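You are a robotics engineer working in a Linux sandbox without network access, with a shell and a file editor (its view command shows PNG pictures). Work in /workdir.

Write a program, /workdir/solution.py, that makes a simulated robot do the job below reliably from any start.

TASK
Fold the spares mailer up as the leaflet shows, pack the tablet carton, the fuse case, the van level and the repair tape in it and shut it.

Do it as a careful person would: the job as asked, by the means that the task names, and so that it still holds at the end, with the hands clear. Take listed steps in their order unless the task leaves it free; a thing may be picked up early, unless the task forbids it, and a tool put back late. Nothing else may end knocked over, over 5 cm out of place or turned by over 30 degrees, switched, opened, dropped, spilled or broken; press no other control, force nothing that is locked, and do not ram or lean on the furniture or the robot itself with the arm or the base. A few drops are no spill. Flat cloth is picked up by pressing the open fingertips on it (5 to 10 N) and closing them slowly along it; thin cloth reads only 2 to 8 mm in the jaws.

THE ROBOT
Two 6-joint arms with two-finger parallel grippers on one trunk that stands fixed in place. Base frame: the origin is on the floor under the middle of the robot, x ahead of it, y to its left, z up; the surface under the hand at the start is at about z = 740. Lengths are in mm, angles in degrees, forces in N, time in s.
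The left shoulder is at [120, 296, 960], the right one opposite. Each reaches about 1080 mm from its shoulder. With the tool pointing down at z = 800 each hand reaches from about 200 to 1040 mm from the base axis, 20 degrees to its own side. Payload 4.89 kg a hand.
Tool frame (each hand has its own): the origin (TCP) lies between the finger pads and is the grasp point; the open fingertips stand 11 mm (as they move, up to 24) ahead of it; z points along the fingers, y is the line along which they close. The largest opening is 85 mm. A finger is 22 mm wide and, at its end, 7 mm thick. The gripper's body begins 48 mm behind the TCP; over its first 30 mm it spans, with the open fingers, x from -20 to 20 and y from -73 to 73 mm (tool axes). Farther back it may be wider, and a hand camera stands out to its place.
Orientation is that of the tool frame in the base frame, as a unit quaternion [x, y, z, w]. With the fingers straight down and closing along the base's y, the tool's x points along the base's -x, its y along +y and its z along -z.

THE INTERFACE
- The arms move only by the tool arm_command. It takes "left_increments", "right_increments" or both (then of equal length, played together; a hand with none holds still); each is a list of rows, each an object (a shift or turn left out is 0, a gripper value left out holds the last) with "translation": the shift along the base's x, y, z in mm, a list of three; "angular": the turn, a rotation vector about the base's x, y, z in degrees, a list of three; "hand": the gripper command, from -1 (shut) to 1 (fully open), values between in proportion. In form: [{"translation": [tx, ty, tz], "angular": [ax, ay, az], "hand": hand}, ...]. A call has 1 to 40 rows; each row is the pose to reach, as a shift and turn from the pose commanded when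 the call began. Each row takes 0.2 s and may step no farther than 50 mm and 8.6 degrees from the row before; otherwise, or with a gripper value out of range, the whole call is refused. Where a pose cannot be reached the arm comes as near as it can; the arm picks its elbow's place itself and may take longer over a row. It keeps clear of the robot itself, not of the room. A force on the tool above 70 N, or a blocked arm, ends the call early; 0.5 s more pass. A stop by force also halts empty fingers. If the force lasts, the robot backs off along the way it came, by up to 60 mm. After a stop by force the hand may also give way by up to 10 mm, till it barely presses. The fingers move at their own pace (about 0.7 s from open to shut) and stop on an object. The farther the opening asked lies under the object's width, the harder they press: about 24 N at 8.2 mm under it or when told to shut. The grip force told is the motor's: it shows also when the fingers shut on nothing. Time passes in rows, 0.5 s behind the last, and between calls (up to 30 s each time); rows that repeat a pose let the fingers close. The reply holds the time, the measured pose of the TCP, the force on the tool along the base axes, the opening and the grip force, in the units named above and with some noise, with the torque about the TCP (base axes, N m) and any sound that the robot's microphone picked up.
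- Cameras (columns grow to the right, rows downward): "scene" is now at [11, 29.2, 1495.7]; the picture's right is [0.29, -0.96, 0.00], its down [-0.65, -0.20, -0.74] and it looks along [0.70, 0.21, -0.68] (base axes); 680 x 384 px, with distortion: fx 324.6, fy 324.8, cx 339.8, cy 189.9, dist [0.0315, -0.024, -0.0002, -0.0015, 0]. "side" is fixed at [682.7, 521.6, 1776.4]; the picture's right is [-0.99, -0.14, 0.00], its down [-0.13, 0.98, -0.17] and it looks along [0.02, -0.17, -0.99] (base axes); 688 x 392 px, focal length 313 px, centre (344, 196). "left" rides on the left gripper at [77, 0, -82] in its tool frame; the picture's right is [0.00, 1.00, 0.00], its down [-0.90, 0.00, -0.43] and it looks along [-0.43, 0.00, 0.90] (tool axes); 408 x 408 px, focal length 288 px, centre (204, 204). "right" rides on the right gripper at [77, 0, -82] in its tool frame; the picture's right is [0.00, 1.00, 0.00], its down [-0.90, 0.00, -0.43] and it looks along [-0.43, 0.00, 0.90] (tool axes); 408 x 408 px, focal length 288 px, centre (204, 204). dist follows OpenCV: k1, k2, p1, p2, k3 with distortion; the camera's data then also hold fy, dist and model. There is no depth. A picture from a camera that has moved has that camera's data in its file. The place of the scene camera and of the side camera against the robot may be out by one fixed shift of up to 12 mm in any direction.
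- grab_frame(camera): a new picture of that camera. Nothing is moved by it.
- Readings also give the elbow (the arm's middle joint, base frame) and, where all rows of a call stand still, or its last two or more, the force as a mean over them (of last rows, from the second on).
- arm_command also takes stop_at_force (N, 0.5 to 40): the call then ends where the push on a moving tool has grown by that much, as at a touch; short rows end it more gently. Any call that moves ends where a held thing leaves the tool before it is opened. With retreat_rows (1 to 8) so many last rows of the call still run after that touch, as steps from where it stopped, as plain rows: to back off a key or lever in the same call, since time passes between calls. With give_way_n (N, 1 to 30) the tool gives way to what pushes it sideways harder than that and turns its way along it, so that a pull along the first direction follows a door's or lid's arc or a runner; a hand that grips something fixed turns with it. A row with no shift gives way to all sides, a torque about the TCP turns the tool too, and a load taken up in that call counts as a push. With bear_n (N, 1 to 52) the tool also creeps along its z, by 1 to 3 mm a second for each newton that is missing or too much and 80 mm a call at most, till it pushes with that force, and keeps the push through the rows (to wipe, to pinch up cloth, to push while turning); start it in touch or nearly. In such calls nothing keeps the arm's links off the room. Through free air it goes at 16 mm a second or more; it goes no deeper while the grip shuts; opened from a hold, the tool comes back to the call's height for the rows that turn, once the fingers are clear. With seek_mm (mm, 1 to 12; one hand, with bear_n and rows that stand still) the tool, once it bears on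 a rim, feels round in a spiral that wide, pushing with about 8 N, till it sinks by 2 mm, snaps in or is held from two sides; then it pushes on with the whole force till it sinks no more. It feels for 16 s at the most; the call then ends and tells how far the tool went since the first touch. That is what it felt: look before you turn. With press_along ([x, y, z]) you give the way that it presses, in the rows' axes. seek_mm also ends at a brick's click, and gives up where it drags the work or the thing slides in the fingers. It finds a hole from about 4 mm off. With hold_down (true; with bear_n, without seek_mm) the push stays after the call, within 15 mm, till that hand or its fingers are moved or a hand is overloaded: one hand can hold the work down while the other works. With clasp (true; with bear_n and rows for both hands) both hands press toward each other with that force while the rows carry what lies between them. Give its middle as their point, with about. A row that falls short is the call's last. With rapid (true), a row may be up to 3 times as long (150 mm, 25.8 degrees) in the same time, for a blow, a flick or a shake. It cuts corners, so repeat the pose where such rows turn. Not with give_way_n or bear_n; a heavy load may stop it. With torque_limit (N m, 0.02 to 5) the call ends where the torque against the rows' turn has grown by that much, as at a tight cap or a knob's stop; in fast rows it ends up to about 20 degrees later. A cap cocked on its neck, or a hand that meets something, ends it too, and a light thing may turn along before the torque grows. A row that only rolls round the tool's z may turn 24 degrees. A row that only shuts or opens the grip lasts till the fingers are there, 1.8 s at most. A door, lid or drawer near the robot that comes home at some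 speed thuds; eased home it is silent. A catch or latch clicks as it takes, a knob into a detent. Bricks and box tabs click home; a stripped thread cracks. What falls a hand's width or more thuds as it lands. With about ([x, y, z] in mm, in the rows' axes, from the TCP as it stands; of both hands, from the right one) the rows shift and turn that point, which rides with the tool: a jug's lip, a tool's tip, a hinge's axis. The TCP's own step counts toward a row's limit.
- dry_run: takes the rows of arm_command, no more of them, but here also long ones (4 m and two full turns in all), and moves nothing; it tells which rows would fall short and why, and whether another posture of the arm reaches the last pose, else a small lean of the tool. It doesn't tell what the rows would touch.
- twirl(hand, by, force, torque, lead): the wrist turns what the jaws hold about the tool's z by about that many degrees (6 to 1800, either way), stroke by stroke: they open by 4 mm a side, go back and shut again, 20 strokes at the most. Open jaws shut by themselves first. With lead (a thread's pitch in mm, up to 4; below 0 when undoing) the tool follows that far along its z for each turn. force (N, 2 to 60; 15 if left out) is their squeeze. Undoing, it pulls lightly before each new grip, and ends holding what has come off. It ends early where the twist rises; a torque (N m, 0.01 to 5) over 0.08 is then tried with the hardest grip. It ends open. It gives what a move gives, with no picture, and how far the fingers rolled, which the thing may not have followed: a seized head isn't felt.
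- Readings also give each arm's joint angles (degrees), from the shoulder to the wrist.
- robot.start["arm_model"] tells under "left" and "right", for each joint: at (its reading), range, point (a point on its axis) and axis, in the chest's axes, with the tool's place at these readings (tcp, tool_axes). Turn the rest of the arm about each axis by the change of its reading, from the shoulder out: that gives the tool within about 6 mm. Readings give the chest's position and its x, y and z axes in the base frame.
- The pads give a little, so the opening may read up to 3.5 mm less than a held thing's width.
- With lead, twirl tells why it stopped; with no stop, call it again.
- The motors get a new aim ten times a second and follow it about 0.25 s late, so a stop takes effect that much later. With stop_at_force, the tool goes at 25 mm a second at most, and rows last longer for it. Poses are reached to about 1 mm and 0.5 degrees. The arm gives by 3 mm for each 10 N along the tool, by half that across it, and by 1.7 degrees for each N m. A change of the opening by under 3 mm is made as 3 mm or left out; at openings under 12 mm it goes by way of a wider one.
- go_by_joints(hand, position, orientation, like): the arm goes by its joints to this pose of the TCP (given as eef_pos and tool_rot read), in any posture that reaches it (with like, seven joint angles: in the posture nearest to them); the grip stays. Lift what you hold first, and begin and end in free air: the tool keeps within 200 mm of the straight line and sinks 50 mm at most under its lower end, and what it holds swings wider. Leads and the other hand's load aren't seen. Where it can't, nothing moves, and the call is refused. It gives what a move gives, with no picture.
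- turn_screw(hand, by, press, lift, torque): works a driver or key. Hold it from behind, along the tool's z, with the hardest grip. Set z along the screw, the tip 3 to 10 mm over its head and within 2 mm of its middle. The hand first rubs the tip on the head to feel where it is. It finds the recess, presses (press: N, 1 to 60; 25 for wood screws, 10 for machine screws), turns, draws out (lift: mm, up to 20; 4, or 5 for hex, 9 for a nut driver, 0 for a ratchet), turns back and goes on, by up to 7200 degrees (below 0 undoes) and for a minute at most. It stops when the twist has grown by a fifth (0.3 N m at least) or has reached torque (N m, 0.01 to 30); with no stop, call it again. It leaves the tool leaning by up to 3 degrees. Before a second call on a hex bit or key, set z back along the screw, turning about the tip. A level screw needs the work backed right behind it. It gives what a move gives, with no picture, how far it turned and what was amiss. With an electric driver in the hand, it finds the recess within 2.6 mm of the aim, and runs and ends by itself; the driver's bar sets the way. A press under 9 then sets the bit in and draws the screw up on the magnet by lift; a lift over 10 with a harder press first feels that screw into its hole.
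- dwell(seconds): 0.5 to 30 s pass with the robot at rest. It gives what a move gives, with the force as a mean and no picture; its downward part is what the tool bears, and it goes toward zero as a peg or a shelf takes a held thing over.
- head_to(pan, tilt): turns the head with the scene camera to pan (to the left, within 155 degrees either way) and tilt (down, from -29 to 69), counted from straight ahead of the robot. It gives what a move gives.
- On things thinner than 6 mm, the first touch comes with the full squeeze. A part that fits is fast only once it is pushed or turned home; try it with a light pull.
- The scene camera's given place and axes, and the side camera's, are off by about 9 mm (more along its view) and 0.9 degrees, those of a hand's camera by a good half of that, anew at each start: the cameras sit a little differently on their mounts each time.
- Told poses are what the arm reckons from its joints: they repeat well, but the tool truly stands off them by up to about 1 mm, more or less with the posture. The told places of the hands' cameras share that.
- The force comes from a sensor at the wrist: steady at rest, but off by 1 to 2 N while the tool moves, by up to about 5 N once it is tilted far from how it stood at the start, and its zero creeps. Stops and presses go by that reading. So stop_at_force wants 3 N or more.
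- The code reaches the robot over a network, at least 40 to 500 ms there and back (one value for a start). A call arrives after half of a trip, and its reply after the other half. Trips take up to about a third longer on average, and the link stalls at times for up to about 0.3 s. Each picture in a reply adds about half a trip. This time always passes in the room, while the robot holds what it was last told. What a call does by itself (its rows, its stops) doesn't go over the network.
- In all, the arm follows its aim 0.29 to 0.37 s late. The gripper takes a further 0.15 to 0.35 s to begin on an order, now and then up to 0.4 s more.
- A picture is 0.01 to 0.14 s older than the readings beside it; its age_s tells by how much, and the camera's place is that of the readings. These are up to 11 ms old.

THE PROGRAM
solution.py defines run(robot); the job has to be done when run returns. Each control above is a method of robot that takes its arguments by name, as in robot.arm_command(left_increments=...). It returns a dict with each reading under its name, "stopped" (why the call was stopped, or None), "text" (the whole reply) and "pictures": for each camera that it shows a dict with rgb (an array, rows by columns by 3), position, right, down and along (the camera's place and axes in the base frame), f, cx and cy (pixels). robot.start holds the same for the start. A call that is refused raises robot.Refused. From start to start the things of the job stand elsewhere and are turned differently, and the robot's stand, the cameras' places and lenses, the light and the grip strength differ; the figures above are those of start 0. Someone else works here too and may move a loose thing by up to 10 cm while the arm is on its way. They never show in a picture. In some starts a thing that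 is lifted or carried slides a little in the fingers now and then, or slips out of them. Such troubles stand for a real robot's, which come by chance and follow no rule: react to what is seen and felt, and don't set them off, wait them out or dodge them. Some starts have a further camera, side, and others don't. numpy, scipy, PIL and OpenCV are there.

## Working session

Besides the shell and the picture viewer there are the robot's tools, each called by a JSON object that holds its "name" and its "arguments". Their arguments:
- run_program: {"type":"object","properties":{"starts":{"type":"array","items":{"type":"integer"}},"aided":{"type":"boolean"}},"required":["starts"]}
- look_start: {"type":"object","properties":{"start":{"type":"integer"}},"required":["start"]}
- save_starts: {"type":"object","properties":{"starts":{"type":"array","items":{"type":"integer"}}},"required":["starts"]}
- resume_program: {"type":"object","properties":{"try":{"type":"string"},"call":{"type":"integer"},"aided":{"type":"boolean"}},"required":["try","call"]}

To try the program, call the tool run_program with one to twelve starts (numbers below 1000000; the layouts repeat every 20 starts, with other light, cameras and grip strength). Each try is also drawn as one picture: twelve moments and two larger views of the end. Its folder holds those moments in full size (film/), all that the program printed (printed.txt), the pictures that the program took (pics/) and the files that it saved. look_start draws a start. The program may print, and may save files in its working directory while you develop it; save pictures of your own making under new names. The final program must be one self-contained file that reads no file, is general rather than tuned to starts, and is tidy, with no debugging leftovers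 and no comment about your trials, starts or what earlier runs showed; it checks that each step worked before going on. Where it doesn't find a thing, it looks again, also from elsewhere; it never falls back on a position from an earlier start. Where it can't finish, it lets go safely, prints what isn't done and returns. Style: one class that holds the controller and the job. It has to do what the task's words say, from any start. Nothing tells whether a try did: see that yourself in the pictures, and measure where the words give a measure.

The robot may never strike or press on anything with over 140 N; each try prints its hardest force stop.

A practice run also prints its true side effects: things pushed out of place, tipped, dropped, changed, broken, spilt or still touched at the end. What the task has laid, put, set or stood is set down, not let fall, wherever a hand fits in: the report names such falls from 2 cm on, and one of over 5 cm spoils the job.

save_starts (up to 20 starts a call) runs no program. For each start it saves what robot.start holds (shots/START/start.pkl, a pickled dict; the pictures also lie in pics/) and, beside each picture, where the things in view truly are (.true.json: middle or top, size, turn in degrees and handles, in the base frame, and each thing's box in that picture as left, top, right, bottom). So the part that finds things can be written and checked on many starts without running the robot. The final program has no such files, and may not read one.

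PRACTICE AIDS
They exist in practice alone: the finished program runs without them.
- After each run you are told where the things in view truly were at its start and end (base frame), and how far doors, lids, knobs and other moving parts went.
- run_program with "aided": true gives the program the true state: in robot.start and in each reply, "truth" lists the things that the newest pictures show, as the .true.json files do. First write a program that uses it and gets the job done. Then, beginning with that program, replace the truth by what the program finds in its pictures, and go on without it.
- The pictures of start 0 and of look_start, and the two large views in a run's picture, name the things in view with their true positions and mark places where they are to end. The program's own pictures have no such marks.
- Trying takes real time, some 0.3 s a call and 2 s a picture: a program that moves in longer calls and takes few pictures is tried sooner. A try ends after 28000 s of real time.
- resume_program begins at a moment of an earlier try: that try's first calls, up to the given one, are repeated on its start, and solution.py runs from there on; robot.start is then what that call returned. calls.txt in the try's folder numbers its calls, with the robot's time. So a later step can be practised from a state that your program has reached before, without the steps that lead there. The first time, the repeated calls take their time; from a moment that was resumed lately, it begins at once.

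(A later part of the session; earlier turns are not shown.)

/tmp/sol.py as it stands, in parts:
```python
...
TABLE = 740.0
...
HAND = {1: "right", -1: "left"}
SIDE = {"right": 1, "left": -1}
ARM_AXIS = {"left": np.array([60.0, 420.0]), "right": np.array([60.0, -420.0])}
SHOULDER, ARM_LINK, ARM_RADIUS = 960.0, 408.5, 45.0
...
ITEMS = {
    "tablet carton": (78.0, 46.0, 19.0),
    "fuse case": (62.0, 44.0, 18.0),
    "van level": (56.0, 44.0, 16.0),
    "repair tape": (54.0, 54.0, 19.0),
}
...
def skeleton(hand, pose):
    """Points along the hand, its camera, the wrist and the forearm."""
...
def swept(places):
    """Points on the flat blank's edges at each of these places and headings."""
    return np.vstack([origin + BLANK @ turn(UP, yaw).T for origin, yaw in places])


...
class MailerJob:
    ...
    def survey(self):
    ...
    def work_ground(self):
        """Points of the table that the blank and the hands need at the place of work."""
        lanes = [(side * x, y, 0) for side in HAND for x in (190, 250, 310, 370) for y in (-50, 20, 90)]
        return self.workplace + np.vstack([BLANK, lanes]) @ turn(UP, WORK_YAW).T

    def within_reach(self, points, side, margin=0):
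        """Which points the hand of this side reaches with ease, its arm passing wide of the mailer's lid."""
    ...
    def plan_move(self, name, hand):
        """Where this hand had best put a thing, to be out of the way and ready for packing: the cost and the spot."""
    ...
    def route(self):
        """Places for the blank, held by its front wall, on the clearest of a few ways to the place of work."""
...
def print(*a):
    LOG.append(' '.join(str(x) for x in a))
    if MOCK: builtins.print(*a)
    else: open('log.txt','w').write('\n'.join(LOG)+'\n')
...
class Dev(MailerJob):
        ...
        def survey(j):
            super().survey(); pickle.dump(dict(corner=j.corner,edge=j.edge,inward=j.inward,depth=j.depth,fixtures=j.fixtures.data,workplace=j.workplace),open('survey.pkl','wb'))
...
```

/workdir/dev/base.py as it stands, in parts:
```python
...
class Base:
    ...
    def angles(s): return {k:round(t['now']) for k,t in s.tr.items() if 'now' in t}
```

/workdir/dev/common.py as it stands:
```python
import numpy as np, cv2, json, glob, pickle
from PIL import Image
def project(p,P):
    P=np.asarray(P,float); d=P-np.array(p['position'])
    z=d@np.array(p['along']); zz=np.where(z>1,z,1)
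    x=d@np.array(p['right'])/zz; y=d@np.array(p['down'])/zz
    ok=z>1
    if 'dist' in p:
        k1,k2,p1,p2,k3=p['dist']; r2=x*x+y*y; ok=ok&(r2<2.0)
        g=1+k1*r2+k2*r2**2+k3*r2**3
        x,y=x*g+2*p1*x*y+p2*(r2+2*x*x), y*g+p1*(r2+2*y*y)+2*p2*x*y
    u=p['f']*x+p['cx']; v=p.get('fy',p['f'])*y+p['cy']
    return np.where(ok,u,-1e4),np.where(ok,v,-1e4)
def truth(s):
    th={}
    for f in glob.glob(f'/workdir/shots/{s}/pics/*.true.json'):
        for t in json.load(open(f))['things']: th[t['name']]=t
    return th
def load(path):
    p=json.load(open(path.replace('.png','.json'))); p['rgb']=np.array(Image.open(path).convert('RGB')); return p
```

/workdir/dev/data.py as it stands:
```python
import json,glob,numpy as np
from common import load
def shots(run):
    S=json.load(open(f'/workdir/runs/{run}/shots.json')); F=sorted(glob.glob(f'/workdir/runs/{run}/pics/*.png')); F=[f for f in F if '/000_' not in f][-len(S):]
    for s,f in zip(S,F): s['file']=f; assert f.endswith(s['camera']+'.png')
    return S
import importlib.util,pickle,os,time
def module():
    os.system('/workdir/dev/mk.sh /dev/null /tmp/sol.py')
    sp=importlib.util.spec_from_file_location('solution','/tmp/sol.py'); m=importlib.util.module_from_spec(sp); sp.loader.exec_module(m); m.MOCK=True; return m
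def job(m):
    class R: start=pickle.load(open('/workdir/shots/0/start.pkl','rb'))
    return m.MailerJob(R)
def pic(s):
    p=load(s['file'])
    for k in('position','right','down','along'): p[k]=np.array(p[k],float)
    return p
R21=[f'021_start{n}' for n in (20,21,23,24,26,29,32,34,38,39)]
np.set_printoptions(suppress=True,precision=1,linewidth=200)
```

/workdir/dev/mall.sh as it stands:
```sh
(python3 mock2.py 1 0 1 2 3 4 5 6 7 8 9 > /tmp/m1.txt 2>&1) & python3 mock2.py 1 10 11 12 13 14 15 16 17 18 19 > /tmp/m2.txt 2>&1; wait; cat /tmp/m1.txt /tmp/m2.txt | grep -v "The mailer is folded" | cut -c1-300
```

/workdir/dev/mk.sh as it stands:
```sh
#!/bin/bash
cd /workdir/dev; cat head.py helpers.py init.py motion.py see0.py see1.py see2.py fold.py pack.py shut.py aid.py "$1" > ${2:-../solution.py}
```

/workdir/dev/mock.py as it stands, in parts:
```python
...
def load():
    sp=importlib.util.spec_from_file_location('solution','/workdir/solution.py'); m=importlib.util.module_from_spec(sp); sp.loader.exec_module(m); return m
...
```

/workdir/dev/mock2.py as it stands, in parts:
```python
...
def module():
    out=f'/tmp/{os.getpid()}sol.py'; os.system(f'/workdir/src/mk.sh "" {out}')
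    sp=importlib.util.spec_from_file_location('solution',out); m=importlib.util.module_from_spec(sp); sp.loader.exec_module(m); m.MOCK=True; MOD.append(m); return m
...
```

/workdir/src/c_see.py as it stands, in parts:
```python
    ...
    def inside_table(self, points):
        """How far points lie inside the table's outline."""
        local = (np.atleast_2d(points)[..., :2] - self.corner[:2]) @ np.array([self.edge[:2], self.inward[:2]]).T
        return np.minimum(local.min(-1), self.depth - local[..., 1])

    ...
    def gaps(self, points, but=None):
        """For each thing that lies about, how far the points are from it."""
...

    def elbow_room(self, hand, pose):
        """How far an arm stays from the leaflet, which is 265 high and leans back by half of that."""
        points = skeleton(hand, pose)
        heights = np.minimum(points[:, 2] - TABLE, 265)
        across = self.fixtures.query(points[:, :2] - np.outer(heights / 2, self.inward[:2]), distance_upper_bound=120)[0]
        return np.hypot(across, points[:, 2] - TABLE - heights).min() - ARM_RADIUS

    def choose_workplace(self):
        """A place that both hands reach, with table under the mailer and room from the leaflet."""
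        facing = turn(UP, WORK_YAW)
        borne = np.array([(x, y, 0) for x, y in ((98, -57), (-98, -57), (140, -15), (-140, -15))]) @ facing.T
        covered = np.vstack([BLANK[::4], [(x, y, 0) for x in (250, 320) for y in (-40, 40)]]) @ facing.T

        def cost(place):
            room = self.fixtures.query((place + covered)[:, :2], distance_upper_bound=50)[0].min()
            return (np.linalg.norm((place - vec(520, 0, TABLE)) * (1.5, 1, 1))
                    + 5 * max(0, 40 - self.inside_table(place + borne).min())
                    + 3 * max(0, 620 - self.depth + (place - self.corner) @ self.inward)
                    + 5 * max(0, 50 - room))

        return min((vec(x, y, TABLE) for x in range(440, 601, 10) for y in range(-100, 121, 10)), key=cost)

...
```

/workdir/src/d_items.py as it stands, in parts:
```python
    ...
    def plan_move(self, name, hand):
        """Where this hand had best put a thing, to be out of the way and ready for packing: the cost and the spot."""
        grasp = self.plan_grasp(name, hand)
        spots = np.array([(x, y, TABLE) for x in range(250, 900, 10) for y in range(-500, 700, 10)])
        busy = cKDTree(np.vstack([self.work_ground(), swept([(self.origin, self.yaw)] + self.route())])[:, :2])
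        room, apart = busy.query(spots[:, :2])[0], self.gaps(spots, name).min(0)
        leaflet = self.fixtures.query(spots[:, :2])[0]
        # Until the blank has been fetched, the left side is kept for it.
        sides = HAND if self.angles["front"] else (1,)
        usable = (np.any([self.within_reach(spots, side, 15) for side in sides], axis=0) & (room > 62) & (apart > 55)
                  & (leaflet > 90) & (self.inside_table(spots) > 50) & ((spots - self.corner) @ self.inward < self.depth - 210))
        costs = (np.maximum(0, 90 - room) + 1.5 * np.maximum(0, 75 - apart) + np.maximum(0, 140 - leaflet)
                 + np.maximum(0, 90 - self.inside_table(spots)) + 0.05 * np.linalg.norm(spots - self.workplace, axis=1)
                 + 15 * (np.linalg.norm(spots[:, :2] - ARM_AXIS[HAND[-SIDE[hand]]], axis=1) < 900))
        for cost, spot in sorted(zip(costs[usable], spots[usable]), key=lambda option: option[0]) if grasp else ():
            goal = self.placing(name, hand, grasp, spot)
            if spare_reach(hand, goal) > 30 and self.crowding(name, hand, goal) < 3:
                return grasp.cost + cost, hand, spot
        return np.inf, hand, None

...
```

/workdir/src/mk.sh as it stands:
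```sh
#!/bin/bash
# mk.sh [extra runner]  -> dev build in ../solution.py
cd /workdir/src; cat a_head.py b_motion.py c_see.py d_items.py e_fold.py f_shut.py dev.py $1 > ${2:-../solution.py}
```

```bash
cd /workdir/runs; for s in 83 94; do echo == $s; cut -c1-210 031_start$s/log.txt | tail -n +7; done
```

```text
== 83
53 t82 track l True 0.31 moved 0 off [-0.4 -0.7] 0.2 tilt 0 
56 t87 sight fc True [ 0.6 -0.2] -1
60 t93 sight fc True [ 0. -0.] -1
63 t99 pick['fuse case', 'left']   | L [-0.  1. -1.] 43.9 R [-0. -0.  0.] 85.1
67 t110 set_down['fuse case', 'left', 20]   | L [-1.  0. -1.] 64.1 R [-0.  0.  0.] 85.1
71 t120 sight vl True [-0.4  0.2] -1
76 t132 sight vl True [0.8 1. ] 0
79 t138 pick['van level', 'right']   | L [ 1. -0. -0.] 84.8 R [-0.  0. -0.] 43.9
83 t148 set_down['van level', 'right', 20]   | L [ 1. -0. -0.] 84.8 R [-0.  0. -0.] 64.1
87 t157 sight rt True [-0.4 -0.5] -62
92 t169 sight rt True [ 1.  -0.5] -62
95 t175 pick['repair tape', 'right']   | L [ 0.  0. -0.] 84.8 R [ 0. -0. -0.] 50.4
99 t184 set_down['repair tape', 'right', 20]   | L [-0.  0. -1.] 84.8 R [-0. -0. -0.] 71.3
100 t187 twist[-19]   | L [-0.  0. -0.] 84.8 R [-0. -0. -0.] 71.3
103 t192 track l True 0.32 moved 0 off [-0.5 -0.3] 0.2 tilt 0 
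   STOP 108 stopped in row 2 (left hand): the held thing left the tool; the commanded pose is now the measured one rub/twist
109 t205 twist[-19]   | L [-1.  0. -1.] 52.0 R [0. 0. 0.] 71.3
112 t211 track l True 0.32 moved 2 off [-0.6 -0.8] -0.3 tilt 0 
117 t225 slide[]   | L [ 1.  1. -2.] 0.0 R [-0. -0. -0.] 71.3
120 t229 track l True 0.27 moved 10 off [ 0.5 -1.6] -0.1 tilt 0 
125 t241 slide[]   | L [ 1.  2. -1.] 0.0 R [ 0.  0. -0.] 71.3
128 t245 track l True 0.27 moved 5 off [-0.8 -1.4] -0.1 tilt 0 
131 t256 pinch['left', 'front wall']   | L [1. 3. 0.] 3.2 R [-0.  0.  0.] 70.7
136 t284 wait[16] off [-1.  3.] 0.0 tilt 2 lfe=-6 rfe=-6  | L [-5. -2.  3.] 3.2 R [ 0. -0.  0.] 70.7
138 t289 fetch_blank[] off [ 0. -0.] 0.0 tilt 2   | L [ 0. -0. -1.] 2.9 R [0. 0. 0.] 70.7
141 t293 track r True 0.22 moved 2 off [ 0.2 -1.9] -0.3 tilt 2 
144 t305 wait[4] off [ 0.2 -1.9] -0.3 tilt 2 rfe=160  | L [-1.  1.  0.] 2.9 R [-3. -2.  2.] 0.0
148 t311 track r True 0.22 moved 0 off [-0.1 -2. ] -0.3 tilt 2 rfe=93
      crease right front ear 82.0 true 93.2
155 t328 sight tc True [0.2 0.4] 0
159 t333 sight tc True [1.  1.7] 0
162 t339 pick['tablet carton', 'left']   | L [ 1.  1. -2.] 47.2 R [-0.  0.  0.] 85.1
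166 t349 set_down['tablet carton', 'left', 20]   | L [ 2.  3. -2.] 66.8 R [-0.  0.  0.] 85.1
170 t356 track r True 0.31 moved 2 off [-0.3 -0.4] -0.3 tilt 0 rfe=93 front=83
172 t364 pinch['right', 'front wall']   | L [-0.  0. -1.] 66.8 R [-2. -1.  1.] 2.9
175 t368 track l True 0.19 moved 3 off [0.5 1.3] 0.2 tilt 0 rfe=93
178 t381 wait[4] off [1.5 1.3] 0.2 tilt 0 lfe=162 rfe=93  | L [-1.  1.  0.] 0.0 R [-3. -1.  1.] 2.9
182 t387 track l True 0.18 moved 1 off [0.4 1.1] 0.1 tilt 0 rfe=93 lfe=95
      crease left front ear 96.0 true 94.6
185 t398 pinch['left', 'back wall']   | L [-4.  1.  0.] 3.2 R [-3. -1.  2.] 2.9
193 t414 track r True 0.23 moved 2 off [-0.6 -1.1] -0.7 tilt 1 front=83
196 t426 wait[4] off [-0.7 -2.1] -0.7 tilt 0 rbe=163 rfe=93  | L [-2.  2.  1.] 3.2 R [-2. -1.  2.] 0.0
200 t433 track r True 0.21 moved 1 off [-0.  -1.5] -0.7 tilt 1 front=83
      crease right back ear 98.0 true None
   TEXT 206 heard: click, click latch_side_wall/roll_side_wall
207 t451 latch_side_wall[1] off [ 0.  -0.5] -0.7 tilt 0   | L [-3. -1.  8.] 3.2 R [-2. -2. 13.] 9.5
213 t462 track l True 0.20 moved 2 off [1.4 0.2] 0.4 tilt 0 
216 t474 wait[4] off [ 0.4 -0.8] 0.4 tilt 0 lbe=161  | L [-1.  1. -0.] 0.0 R [ 1. -2. 12.] 9.5
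220 t481 track l True 0.18 moved 1 off [ 0.2 -0.4] -0.1 tilt 0 
      crease left back ear 98.0 true None
   TEXT 226 heard: click, click latch_side_wall/roll_side_wall
227 t500 latch_side_wall[-1] off [-0.8 -0.3] -0.1 tilt 0   | L [-0.  3.  5.] 9.5 R [-1.  0. 15.] 9.5
237 t519 track l True 0.27 moved 2 off [0.6 1. ] 0.0 tilt 0 
240 t525 sight tc True [0.8 0.1] 0
244 t529 sight tc True [1.1 0.1] 0
247 t536 pick['tablet carton', 'left']   | L [ 0.  1. -1.] 45.2 R [-0. -0.  0.] 85.1
251 t541 hold tc seen [0. 0.] true [ 0.3  0.4 -0.2]  | L [ 1.  1. -1.] 45.2 R [-0. -0.  0.] 85.1 24.6
255 t552 set_down['tablet carton', 'left', 7]   | L [ 0.  0. -1.] 52.4 R [ 0.  0. -0.] 85.1
258 t556 track l True 0.27 moved 3 off [-0.3 -3. ] -0.4 tilt 0 
258 t556 in tc True [-32.2   2.8  12. ]
262 t564 track r True 0.34 moved 2 off [-0.1 -1.1] -0.2 tilt 0 
265 t570 sight fc True [0.4 0.2] 0
269 t575 sight fc True [0.1 0.5] 0
272 t582 pick['fuse case', 'right']   | L [-1. -0. -1.] 85.1 R [ 2. -0. -1.] 43.9
276 t587 hold fc seen [0. 0.] true [0.3 1.1 0.8]  | L [ 0. -0. -0.] 85.1 R [ 2. -0. -0.] 43.9 27.3
280 t598 set_down['fuse case', 'right', 7]   | L [-1. -0.  0.] 85.1 R [2. 0. 0.] 50.8
283 t602 track r True 0.32 moved 3 off [-0.8 -3.7] -0.2 tilt 0 
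283 t602 in fc True [30.4  4.6 12. ]
286 t606 track r True 0.32 moved 3 off [ 0.2 -1. ] -0.2 tilt 0 
289 t612 sight vl True [ 1.  -0.1] 0
293 t616 sight vl True [-0.5 -0.3] 0
296 t622 pick['van level', 'right']   | L [-1. -0.  0.] 85.1 R [ 1.  0. -0.] 43.9
300 t627 hold vl seen [0. 0.] true [ 1.5  0.3 -0.2]  | L [-1. -1. -0.] 85.1 R [2. 0. 0.] 43.9 22.4
304 t638 set_down['van level', 'right', 7]   | L [-1. -0. -0.] 85.1 R [2. 0. 0.] 51.1
307 t642 track r True 0.33 moved 1 off [-0.5 -1.7] -0.7 tilt 0 
307 t642 in vl True [-33.3   7.3  30. ]
310 t646 track r True 0.33 moved 1 off [-0.  -1.1] -0.2 tilt 0 
313 t652 sight rt True [ 1.  -0.5] 0
317 t656 sight rt True [ 1.3 -0.1] 43
320 t662 pick['repair tape', 'right']   | L [-1.  0.  0.] 85.1 R [ 1.  0. -0.] 50.4
324 t667 hold rt seen [0. 0.] true [-1.5  0.7 -0.2]  | L [-1. -0. -1.] 85.1 R [ 2.  0. -0.] 50.4 7.7
328 t678 set_down['repair tape', 'right', 7]   | L [-1.  0. -0.] 85.1 R [2. 0. 0.] 57.2
331 t682 track r True 0.32 moved 1 off [-0.6 -2.1] -0.8 tilt 0 
331 t682 in rt True [30.6  3.9 30. ]
334 t687 track l True 0.26 moved 2 off [-0.2 -0.1] 0.3 tilt 0 
336 t695 pinch['left', 'lid']   | L [-4.  2. -0.] 2.9 R [-0. -0.  0.] 85.1
339 t698 track r True 0.31 moved 2 off [ 0.7 -0.9] 0.3 tilt 0 
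342 t711 wait[4] off [ 0.7 -0.9] -0.7 tilt 0 tuck=104  | L [-4.  1. -1.] 3.2 R [ 2. -0.  4.] 0.0
346 t719 track r True 0.30 moved 1 off [ 0.  -0.6] 0.0 tilt 0 tuck=60
      crease tuck 60.0 true 59.7
352 t731 track r True 0.31 moved 0 off [ 0.5 -0.6] 0.4 tilt 0 
354 t738 pinch['right', 'front wall']   | L [-0.  0. -0.] 85.1 R [ 0. -1.  0.] 2.9
358 t741 track l True 0.18 moved 2 off [ 0.2 -0.7] 0.3 tilt 0 
361 t756 wait[4] off [1.2 0.3] -0.7 tilt 0 lw=158  | L [-2.  2. -1.] 13.7 R [-1. -2. 10.] 3.2
365 t764 track l True 0.20 moved 1 off [-0.1 -0.9] 1.0 tilt 0 
      crease left wing 94.0 true None
371 t776 track l True 0.29 moved 1 off [-0.4 -0.1] 0.7 tilt 0 
373 t783 pinch['left', 'front wall']   | L [-0. -0.  0.] 3.2 R [-2. -1.  1.] 85.1
377 t786 track r True 0.18 moved 0 off [ 0.8 -1.3] -0.7 tilt 0 
380 t801 wait[4] off [-0.2 -0.3] 0.3 tilt 0 rw=162  | L [-0.  1.  9.] 3.2 R [-2. -3.  2.] 12.1
384 t809 track r True 0.23 moved 1 off [-0.1 -0.6] -1.2 tilt 0 
      crease right wing 94.0 true None
391 t825 track r True 0.34 moved 1 off [ 0.6 -0.7] -0.6 tilt 0 rw=94
398 t849 wait[3] off [0.6 1.3] 0.4 tilt 0 tuck=88 rw=94  | L [-0.  0. -1.] 85.1 R [ 2. -2. 10.] 67.1
401 t857 wait[3] off [0.6 1.3] 0.4 tilt 0 rw=94 tuck=88  | L [-1. -0. -1.] 85.1 R [-1. -0.  1.] 85.1
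404 t860 track r True 0.22/0.24/0.24/0.27/0.35 moved 1 off [0.6 0.3] -0.2 tilt 0 rw=94
      crease lid 92.0 true 91.2
407 t866 track r True 0.20/0.20/0.27/0.26/0.34 moved 1 off [-0.1 -0.8] -0.8 tilt 0 rw=94
      crease lid 92.0 true 91.2
The mailer is folded, packed and shut.
409 t872 end off [-0.1 -0.8] -0.8 tilt 0 rw=94  | L [-1.  0. -0.] 85.1 R [0. 0. 0.] 85.1
== 94
53 t86 track l True 0.28 moved 1 off [2.  0.1] -0.1 tilt 0 
56 t91 sight tc True [ 1.3 -0.3] 0
60 t98 sight tc True [0.  0.1] 0
63 t104 pick['tablet carton', 'left']   | L [-1.  0. -1.] 45.2 R [ 0. -0. -0.] 85.2
67 t117 set_down['tablet carton', 'left', 20]   | L [-1.  0. -0.] 64.7 R [ 1. -1. -0.] 85.2
71 t129 sight vl True [-1.6  0.4] 0
76 t140 sight vl True [0.8 1.3] 0
79 t147 pick['van level', 'right']   | L [-1.  0.  1.] 84.8 R [ 0. -0. -1.] 44.5
83 t157 set_down['van level', 'right', 20]   | L [-1.  0.  0.] 84.8 R [ 1.  0. -0.] 64.7
87 t166 sight rt True [-1.3 -0.3] 63
87 t166 draw_nearer['repair tape']   | L [-2.  0.  1.] 84.8 R [ 1. -0.  0.] 64.7
Trying again: there is no way to move the repair tape.
92 t172 sight rt True [-1.3 -0.2] 63
92 t172 draw_nearer['repair tape']   | L [-1.  1.  0.] 84.8 R [ 1. -0. -0.] 64.7
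Trying again: there is no way to move the repair tape.
97 t178 sight rt True [-1.3  0.2] 63
97 t178 draw_nearer['repair tape']   | L [-1.  1.  0.] 84.8 R [ 0. -0. -0.] 64.7
97 t178 twist[45]   | L [-1.  1.  0.] 84.8 R [ 0. -0. -0.] 64.7
98 t178 fetch_blank[] off [2.  0.1] -0.1 tilt 0   | L [-1.  1.  0.] 84.8 R [ 0. -0. -0.] 64.7
Trying again: there is no way to move the repair tape.
103 t186 track l True 0.28 moved 0 off [1.9 0.2] -0.1 tilt 0 
106 t191 sight rt True [-1.2 -0.1] 63
106 t191 draw_nearer['repair tape']   | L [-0.  1. -1.] 84.8 R [0. 0. 0.] 64.7
Trying again: there is no way to move the repair tape.
111 t197 sight rt True [-1.2 -0. ] -27
111 t197 draw_nearer['repair tape']   | L [-1.  0.  0.] 84.8 R [ 1. -0.  0.] 64.7
Trying again: there is no way to move the repair tape.
116 t204 sight rt True [-1.4  0. ] 63
116 t204 draw_nearer['repair tape']   | L [-1.  0.  1.] 84.8 R [ 0. -0.  0.] 64.7
116 t204 twist[45]   | L [-1.  0.  1.] 84.8 R [ 0. -0.  0.] 64.7
117 t204 fetch_blank[] off [1.9 0.2] -0.1 tilt 0   | L [-1.  0.  1.] 84.8 R [ 0. -0.  0.] 64.7
Trying again: there is no way to move the repair tape.
122 t212 track l True 0.30 moved 1 off [1.9 0.9] -0.2 tilt 0 
125 t217 sight rt True [-1.3  0.1] 63
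125 t217 draw_nearer['repair tape']   | L [-2.  0.  1.] 84.8 R [ 0. -0. -0.] 64.7
Trying again: there is no way to move the repair tape.
130 t223 sight rt True [-1.3 -0.2] 63
130 t223 draw_nearer['repair tape']   | L [-1.  1.  1.] 84.8 R [ 0. -0. -0.] 64.7
Trying again: there is no way to move the repair tape.
135 t229 sight rt True [-1.3  0.3] 63
135 t229 draw_nearer['repair tape']   | L [-1.  1.  0.] 84.8 R [-0. -0. -0.] 64.7
135 t229 twist[45]   | L [-1.  1.  0.] 84.8 R [-0. -0. -0.] 64.7
136 t229 fetch_blank[] off [1.9 0.9] -0.2 tilt 0   | L [-1.  1.  0.] 84.8 R [-0. -0. -0.] 64.7
Trying again: there is no way to move the repair tape.
141 t237 track l True 0.29 moved 1 off [2.2 0.4] -0.1 tilt 0 
144 t242 sight rt True [-1.3  0.3] -27
144 t242 draw_nearer['repair tape']   | L [-1.  0.  0.] 84.8 R [ 0. -1.  0.] 64.7
Trying again: there is no way to move the repair tape.
149 t248 sight rt True [-1.3  0. ] 63
149 t248 draw_nearer['repair tape']   | L [-1. -0.  1.] 84.8 R [ 0. -1.  0.] 64.7
Trying again: there is no way to move the repair tape.
154 t254 sight rt True [-1.3 -0.3] 63
154 t254 draw_nearer['repair tape']   | L [-1.  0.  1.] 84.8 R [ 0. -1.  0.] 64.7
154 t254 twist[45]   | L [-1.  0.  1.] 84.8 R [ 0. -1.  0.] 64.7
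155 t254 fetch_blank[] off [2.2 0.4] -0.1 tilt 0   | L [-1.  0.  1.] 84.8 R [ 0. -1.  0.] 64.7
Stopped: there is no way to move the repair tape.  Not done: folding the mailer, packing it, shutting it.
159 t262 end off [2.2 0.4] -0.1 tilt 0   | L [-1.  0. -1.] 84.8 R [ 1. -1.  0.] 64.7
```

View /workdir/runs/031_start83/film.png

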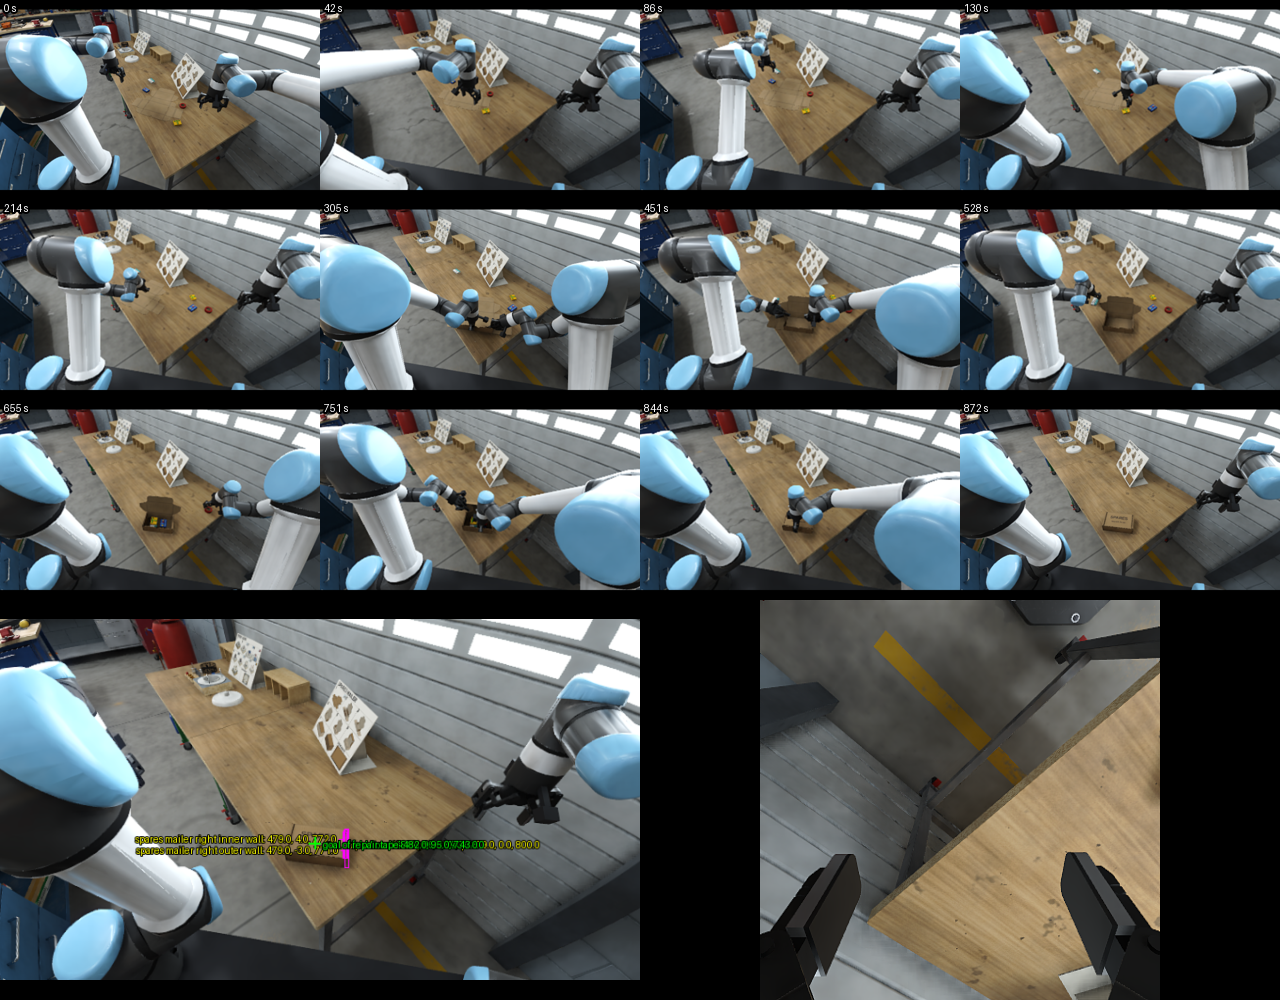

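```bash
cd /workdir/dev; grep -h "Trying\|STOP\|TEXT\|MOVED\|Stopped" ../runs/031_start8[46]/log.txt | cut -c1-160; head -7 ../runs/031_start94/log.txt | cut -c1-200; cat > /tmp/k9.py <<'E'
import sys; sys.path.insert(0,'/workdir/dev')
from mock2 import *
import data,cv2
m=module()
run,n=sys.argv[1],int(sys.argv[2])
s=[x for x in data.shots(run) if x['n']>=n][0]; d=pickle.load(open(f'/workdir/runs/{run}/survey.pkl','rb'))
j=data.job(m); j.corner,j.edge,j.inward,j.depth,j.workplace=[np.array(x) for x in s['table']]; j.fixtures=K(d['fixtures']); j.origin=A(s['origin']); j.yaw=s['yaw']; j.angles=s['angles']; j.items={k:(A(v[0]),v[1]) for k,v in s['items'].items()}
name=sys.argv[3]
im=np.full((900,1000,3),255,'u1'); px=lambda p:(int((800-p[1])/1.4),int((1300-p[0])/1.4))
c=j.corner; P=[c,c+j.edge*1500,c+j.edge*1500+j.inward*j.depth,c+j.inward*j.depth]
cv2.polylines(im,[np.array([px(p) for p in P])],1,(0,100,200))
for p in j.fixtures.data[::3]: cv2.circle(im,px(p),0,(150,150,150))
for p in m.swept([(j.origin,j.yaw)]+j.route()): cv2.circle(im,px(p),0,(0,80,140))
for p in j.work_ground(): cv2.circle(im,px(p),1,(0,200,0))
spots = np.array([(x, y, 740.) for x in range(250, 900, 10) for y in range(-500, 700, 10)])
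for p in spots[j.within_reach(spots,1,15)]: cv2.circle(im,px(p),1,(255,200,200))
for p in spots[j.within_reach(spots,-1,15)]: cv2.circle(im,px(p),1,(200,200,255))
for (k,(l,w,h)),col in zip(m.ITEMS.items(),((120,120,0),(255,0,0),(0,200,200),(0,0,255))):
    Q=j.items[k][0]+np.array([(a*l/2,b*w/2,0) for a,b in((1,1),(1,-1),(-1,-1),(-1,1))])@rz(j.items[k][1]).T
    cv2.fillPoly(im,[np.array([px(p) for p in Q])],col)
print([j.plan_move(name,h) for h in m.SIDE],j.depth,j.workplace)
cv2.imwrite('/tmp/m.png',im)
E
python3 /tmp/k9.py 031_start94 92 "repair tape"
```

```text
   MOVED 75 repair tape [-47. -10.   0.]
   STOP 106 stopped in row 2 (left hand): the held thing left the tool; the commanded pose is now the measured one rub/twist
   TEXT 213 heard: click, click latch_side_wall/roll_side_wall
   TEXT 233 heard: click, click latch_side_wall/roll_side_wall
   STOP 304 stopped in row 8 (right hand): the held thing left the tool; the commanded pose is now the measured one haul/stow
Trying again: the van level slipped out.
   MOVED 131 tablet carton [-45.  21.   0.]
   TEXT 203 heard: click, click latch_side_wall/roll_side_wall
   TEXT 223 heard: click, click latch_side_wall/roll_side_wall
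   STOP 389 stopped in row 21 (right hand): the held thing left the tool; the commanded pose is now the measured one shut_lid/shut
35 t56 sight rt True [-1.3  0. ] 63
38 t60 sight vl True [-1.9  0.3] 0
41 t66 sight fc True [-1.1 -1.2] 0
44 t70 sight tc True [ 1.1 -0.4] -1
50 t83 track l True 0.28 moved 27 off [1.9 0.9] -0.3 tilt 0 
table [252.9 106.1 740. ] 45.0 810.0 edge shift 14 now 118 work [490.  80. 740.] mounts {'right': array([-2. ,  4. ,  4.3,  0.5, -0.4, -0.4]), 'left': array([-3.4, -3.9,  3.5, -1. , -0.3,  0.2])}
53 t86 track l True 0.28 moved 1 off [2.  0.1] -0.1 tilt 0 
[(inf, 'right', None), (inf, 'left', None)] 810.0 [490.  80. 740.]
```

View /tmp/m.png

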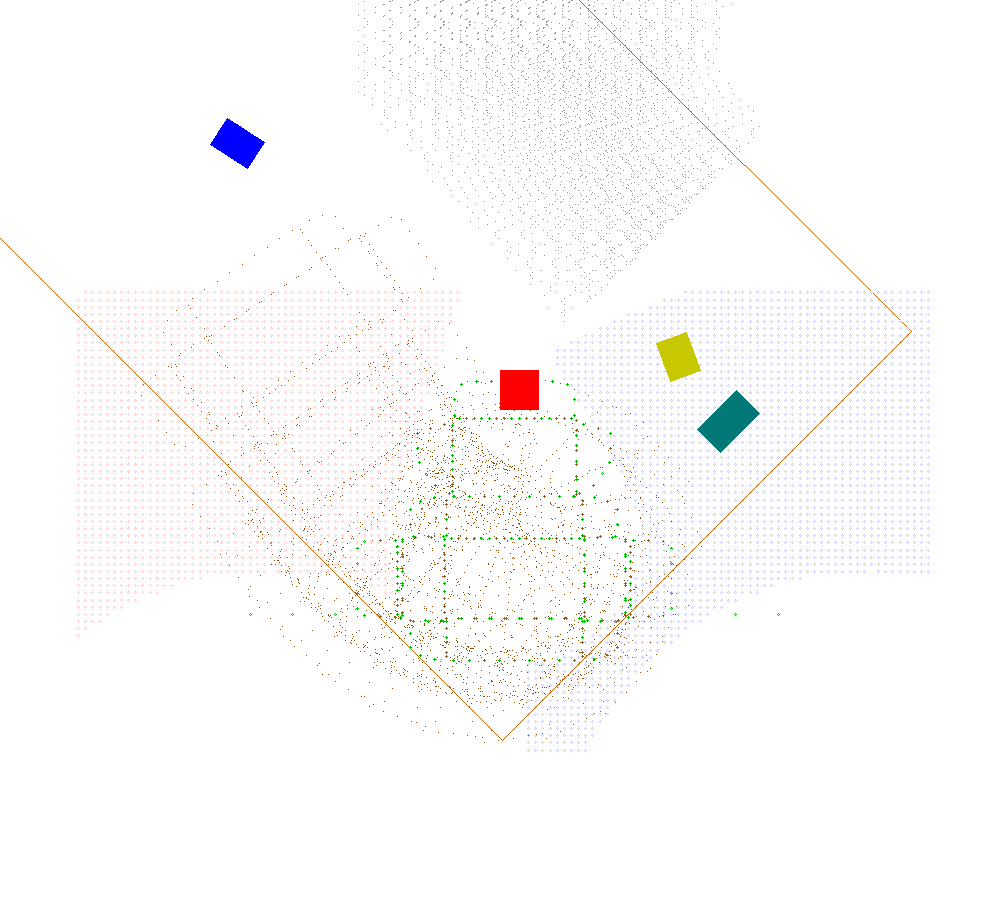

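```bash
cd /workdir/src; cat > /workdir/dev/ed.py <<'E'
def sub(f,a,b,new):
    s=open(f).read(); i=s.index(a); k=s.index(b,i); open(f,'w').write(s[:i]+new+s[k:])
def rep(f,a,b,n=1):
    s=open(f).read(); assert s.count(a)==n,(a,s.count(a)); open(f,'w').write(s.replace(a,b))
E
PYTHONPATH=../dev python3 - <<'E'
from ed import *
sub('d_items.py','        busy = cKDTree(np.vstack([self.work_ground()','        for cost, spot in sorted(zip','''        room, off_route = (cKDTree(ground[:, :2]).query(spots[:, :2])[0] for ground in (
            np.vstack([self.work_ground(), swept([(self.origin, self.yaw)])]), swept(self.route())))
        apart, leaflet, inside = self.gaps(spots, name).min(0), self.fixtures.query(spots[:, :2])[0], self.inside_table(spots)
        # Until the blank has been fetched, the left side is kept for it.
        handy = np.any([self.within_reach(spots, side, 15) for side in (HAND if self.angles["front"] else (1,))], axis=0)
        usable = (room > 58) & (apart > 52) & (leaflet > 80) & (inside > 45)
        costs = (np.maximum(0, 90 - np.minimum(room, off_route)) + 4 * np.maximum(0, 58 - off_route) + 100 * ~handy
                 + 1.5 * np.maximum(0, 75 - apart) + np.maximum(0, 140 - leaflet) + np.maximum(0, 90 - inside)
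                 + 0.05 * np.linalg.norm(spots - self.workplace, axis=1)
                 + 15 * (np.linalg.norm(spots[:, :2] - ARM_AXIS[HAND[-SIDE[hand]]], axis=1) < 900))
''')
sub('c_see.py','    def elbow_room','    def choose_workplace','''    def elbow_room(self, hand, pose):
        """How far an arm stays from a wall behind the table, and from the leaflet, which is 265 high and leans back."""
        points = skeleton(hand, pose)
        heights = np.minimum(points[:, 2] - TABLE, 265)
        across = self.fixtures.query(points[:, :2] - np.outer(heights / 2, self.inward[:2]), distance_upper_bound=120)[0]
        wall = self.depth - (points - self.corner) @ self.inward
        return np.minimum(wall, np.hypot(across, points[:, 2] - TABLE - heights)).min() - ARM_RADIUS

''')
E
python3 /tmp/k9.py 031_start94 92 "repair tape"; cd ../dev; time bash mall.sh | grep -v "leaflet"
```

```text
[(np.float64(23.69071548096427), 'right', array([ 830., -250.,  740.])), (np.float64(135.03011746212124), 'left', array([800., -60., 740.]))] 810.0 [490.  80. 740.]
== start 0
   vl r0/c0->[ 740 -170], rt r0/c0->[ 680 -270], slide -75,0 clear 28, route 61 [500  50], tc l43/c79->[680 280] | t 738
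== start 1
   vl r0/c0->[ 710 -210], rt r0/c0->[ 750 -300], slide -80,0 clear 96, route 38 [480  30], fc l37/c43->[660 260], tc l12/c18->[770 200] | t 763
== start 2
   vl r0/c0->[ 720 -200], rt r0/c0->[ 690 -310], slide -79,-0 clear 153, route 45 [500  30], drag l tc, drag l tc, tc l37/c82->[680 260], fc l22/c28->[790 200] | t 793
== start 3
   fc l0/c0->[ 660 -140], vl r0/c0->[ 780 -150], rt r0/c0->[ 660 -260], twist -19 clear 33, slide -115,60 clear 112, slide -44,25 clear 117, route 59 [480  90], tc l37/c58->[660 320] | t 801
== start 4
      call 166 7 ['haul:917', 'stow:1039', 'pack:1062'] {'left BODY': (12.5, 6)} {}
      call 167 1 ['look:503', 'stow:1040', 'pack:1062'] {'left BODY': (12.5, 0)} {}
   vl l0/c0->[260 -10], slide -82,-0 clear 22, route 35 [440  90], tc l43/c49->[800 190], fc l37/c37->[740 -70] | t 754
== start 5
   vl r0/c0->[ 780 -120], slide -114,0 clear 95, slide -34,0 clear 125, route 65 [480  90], tc l12/c18->[660 320], fc l43/c64->[830 210] | t 753
== start 6
   vl l0/c0->[310  60], rt l0/c0->[320 -60], slide -79,-0 clear 68, route 54 [520  80], drag l tc, tc r22/c58->[820 -80], fc l43/c73->[880 180] | t 821
== start 7
   fc l0/c0->[ 660 -140], vl r0/c0->[ 780 -120], rt r0/c0->[ 660 -260], slide -105,-0 clear 93, slide -25,0 clear 117, route 59 [480  90], tc l37/c82->[660 320] | t 781
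== start 8
   vl r0/c0->[ 710 -210], rt r0/c0->[ 720 -310], slide -174,0 clear 54, slide -94,0 clear 104, slide -14,0 clear 116, route 84 [500  50], tc l22/c22->[680 280], fc l22/c28->[790 220] | t 801
== start 9
      call 102 28 ['fold_ear:1194', 'fold_front:1316', 'fold:1346'] {'right item': (8.4, 8)} {}
   tc l12/c18->[310  60], vl l0/c0->[320 -60], rt l0/c0->[ 400 -140], twist 39 clear 158, slide -32,-0 clear 170, route 38 [520  80], fc r43/c266->[880 180] | t 798
== start 10
   vl r0/c0->[ 710 -210], slide -145,20 clear 43, slide -66,10 clear 42, rt r12/c12->[ 820 -210], route 60 [510  20], drag l tc, tc l30/c81->[690 250], fc l12/c12->[800 190] | t 798
== start 11
   vl r0/c0->[ 740 -170], rt r0/c0->[ 690 -270], slide -80,10 clear 19, route 74 [490  50], tc l0/c0->[670 280], fc l37/c58->[840 170] | t 764
== start 12
   vl r0/c0->[ 720 -270], slide -82,0 clear 80, route 40 [540 -40], rt r12/c12->[ 830 -210], fc l30/c36->[730 190], tc l22/c28->[830 130] | t 760
== start 13
   vl r0/c0->[ 740 -180], rt r0/c0->[ 660 -260], slide -79,-0 clear 79, route 48 [480  80], fc l37/c43->[660 310], tc l37/c67->[680 410] | t 765
== start 14
      call 36 11 ['travel:442', 'pick:886', 'set_aside:986'] {'left limit2': (5.6, 10)} {}
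   tc l0/c0->[ 680 -160], vl r0/c0->[ 800 -150], rt r0/c0->[ 750 -260], twist 45 clear 111, twist 39 clear 38, slide -125,-0 clear 118, slide -45,-0 clear 233, route 53 [500  70], fc l43/c79->[680 300] | t 830
== start 15
   vl r0/c0->[ 720 -200], rt r0/c0->[ 810 -130], slide -81,-0 clear 134, route 57 [500  30], tc l43/c84->[680 260], fc l30/c60->[790 200] | t 770
== start 16
   fc l12/c12->[ 680 -180], vl r0/c0->[ 780 -140], rt r0/c0->[ 760 -250], slide -127,0 clear 85, slide -47,0 clear 95, route 68 [500  60], tc l43/c49->[680 290] | t 784
== start 17
   fc l12/c12->[ 680 -170], vl r0/c0->[ 760 -240], rt r0/c0->[ 760 -340], slide -98,-0 clear 99, slide -18,-0 clear 99, route 59 [500  60], tc l22/c22->[680 290] | t 780
== start 18
   vl r0/c0->[ 700 -260], rt r0/c0->[ 800 -200], slide -162,-0 clear 57, slide -82,-0 clear 93, route 78 [510  40], fc l0/c6->[690 270], tc l30/c36->[800 210] | t 776
== start 19
   fc l12/c42->[ 670 -150], vl r0/c0->[ 740 -220], rt r0/c0->[ 750 -320], slide -81,50 clear 93, slide -13,10 clear 84, route 51 [490  80], tc l22/c28->[670 310] | t 782
real	1m1.086s
user	1m59.009s
sys	0m0.246s
```

```bash
cd /workdir/src; ./mk.sh; cat > /workdir/dev/ev.sh <<'E'
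#!/bin/bash
# ev.sh RUNNO : notable lines of each log
for d in /workdir/runs/$1_start*; do echo "== $(basename $d)"; grep -h "Trying\|STOP\|TEXT\|MOVED\|Stopped\|False\|could not\|folded, packed\| end \|Traceback" $d/log.txt | grep -v "click, click latch\|row 2 (left hand): the held thing left the tool.*rub/twist" | sed 's/; the commanded pose is now the measured one//' | cut -c1-170; done
E
chmod +x /workdir/dev/ev.sh
```

```text
(no output)
```

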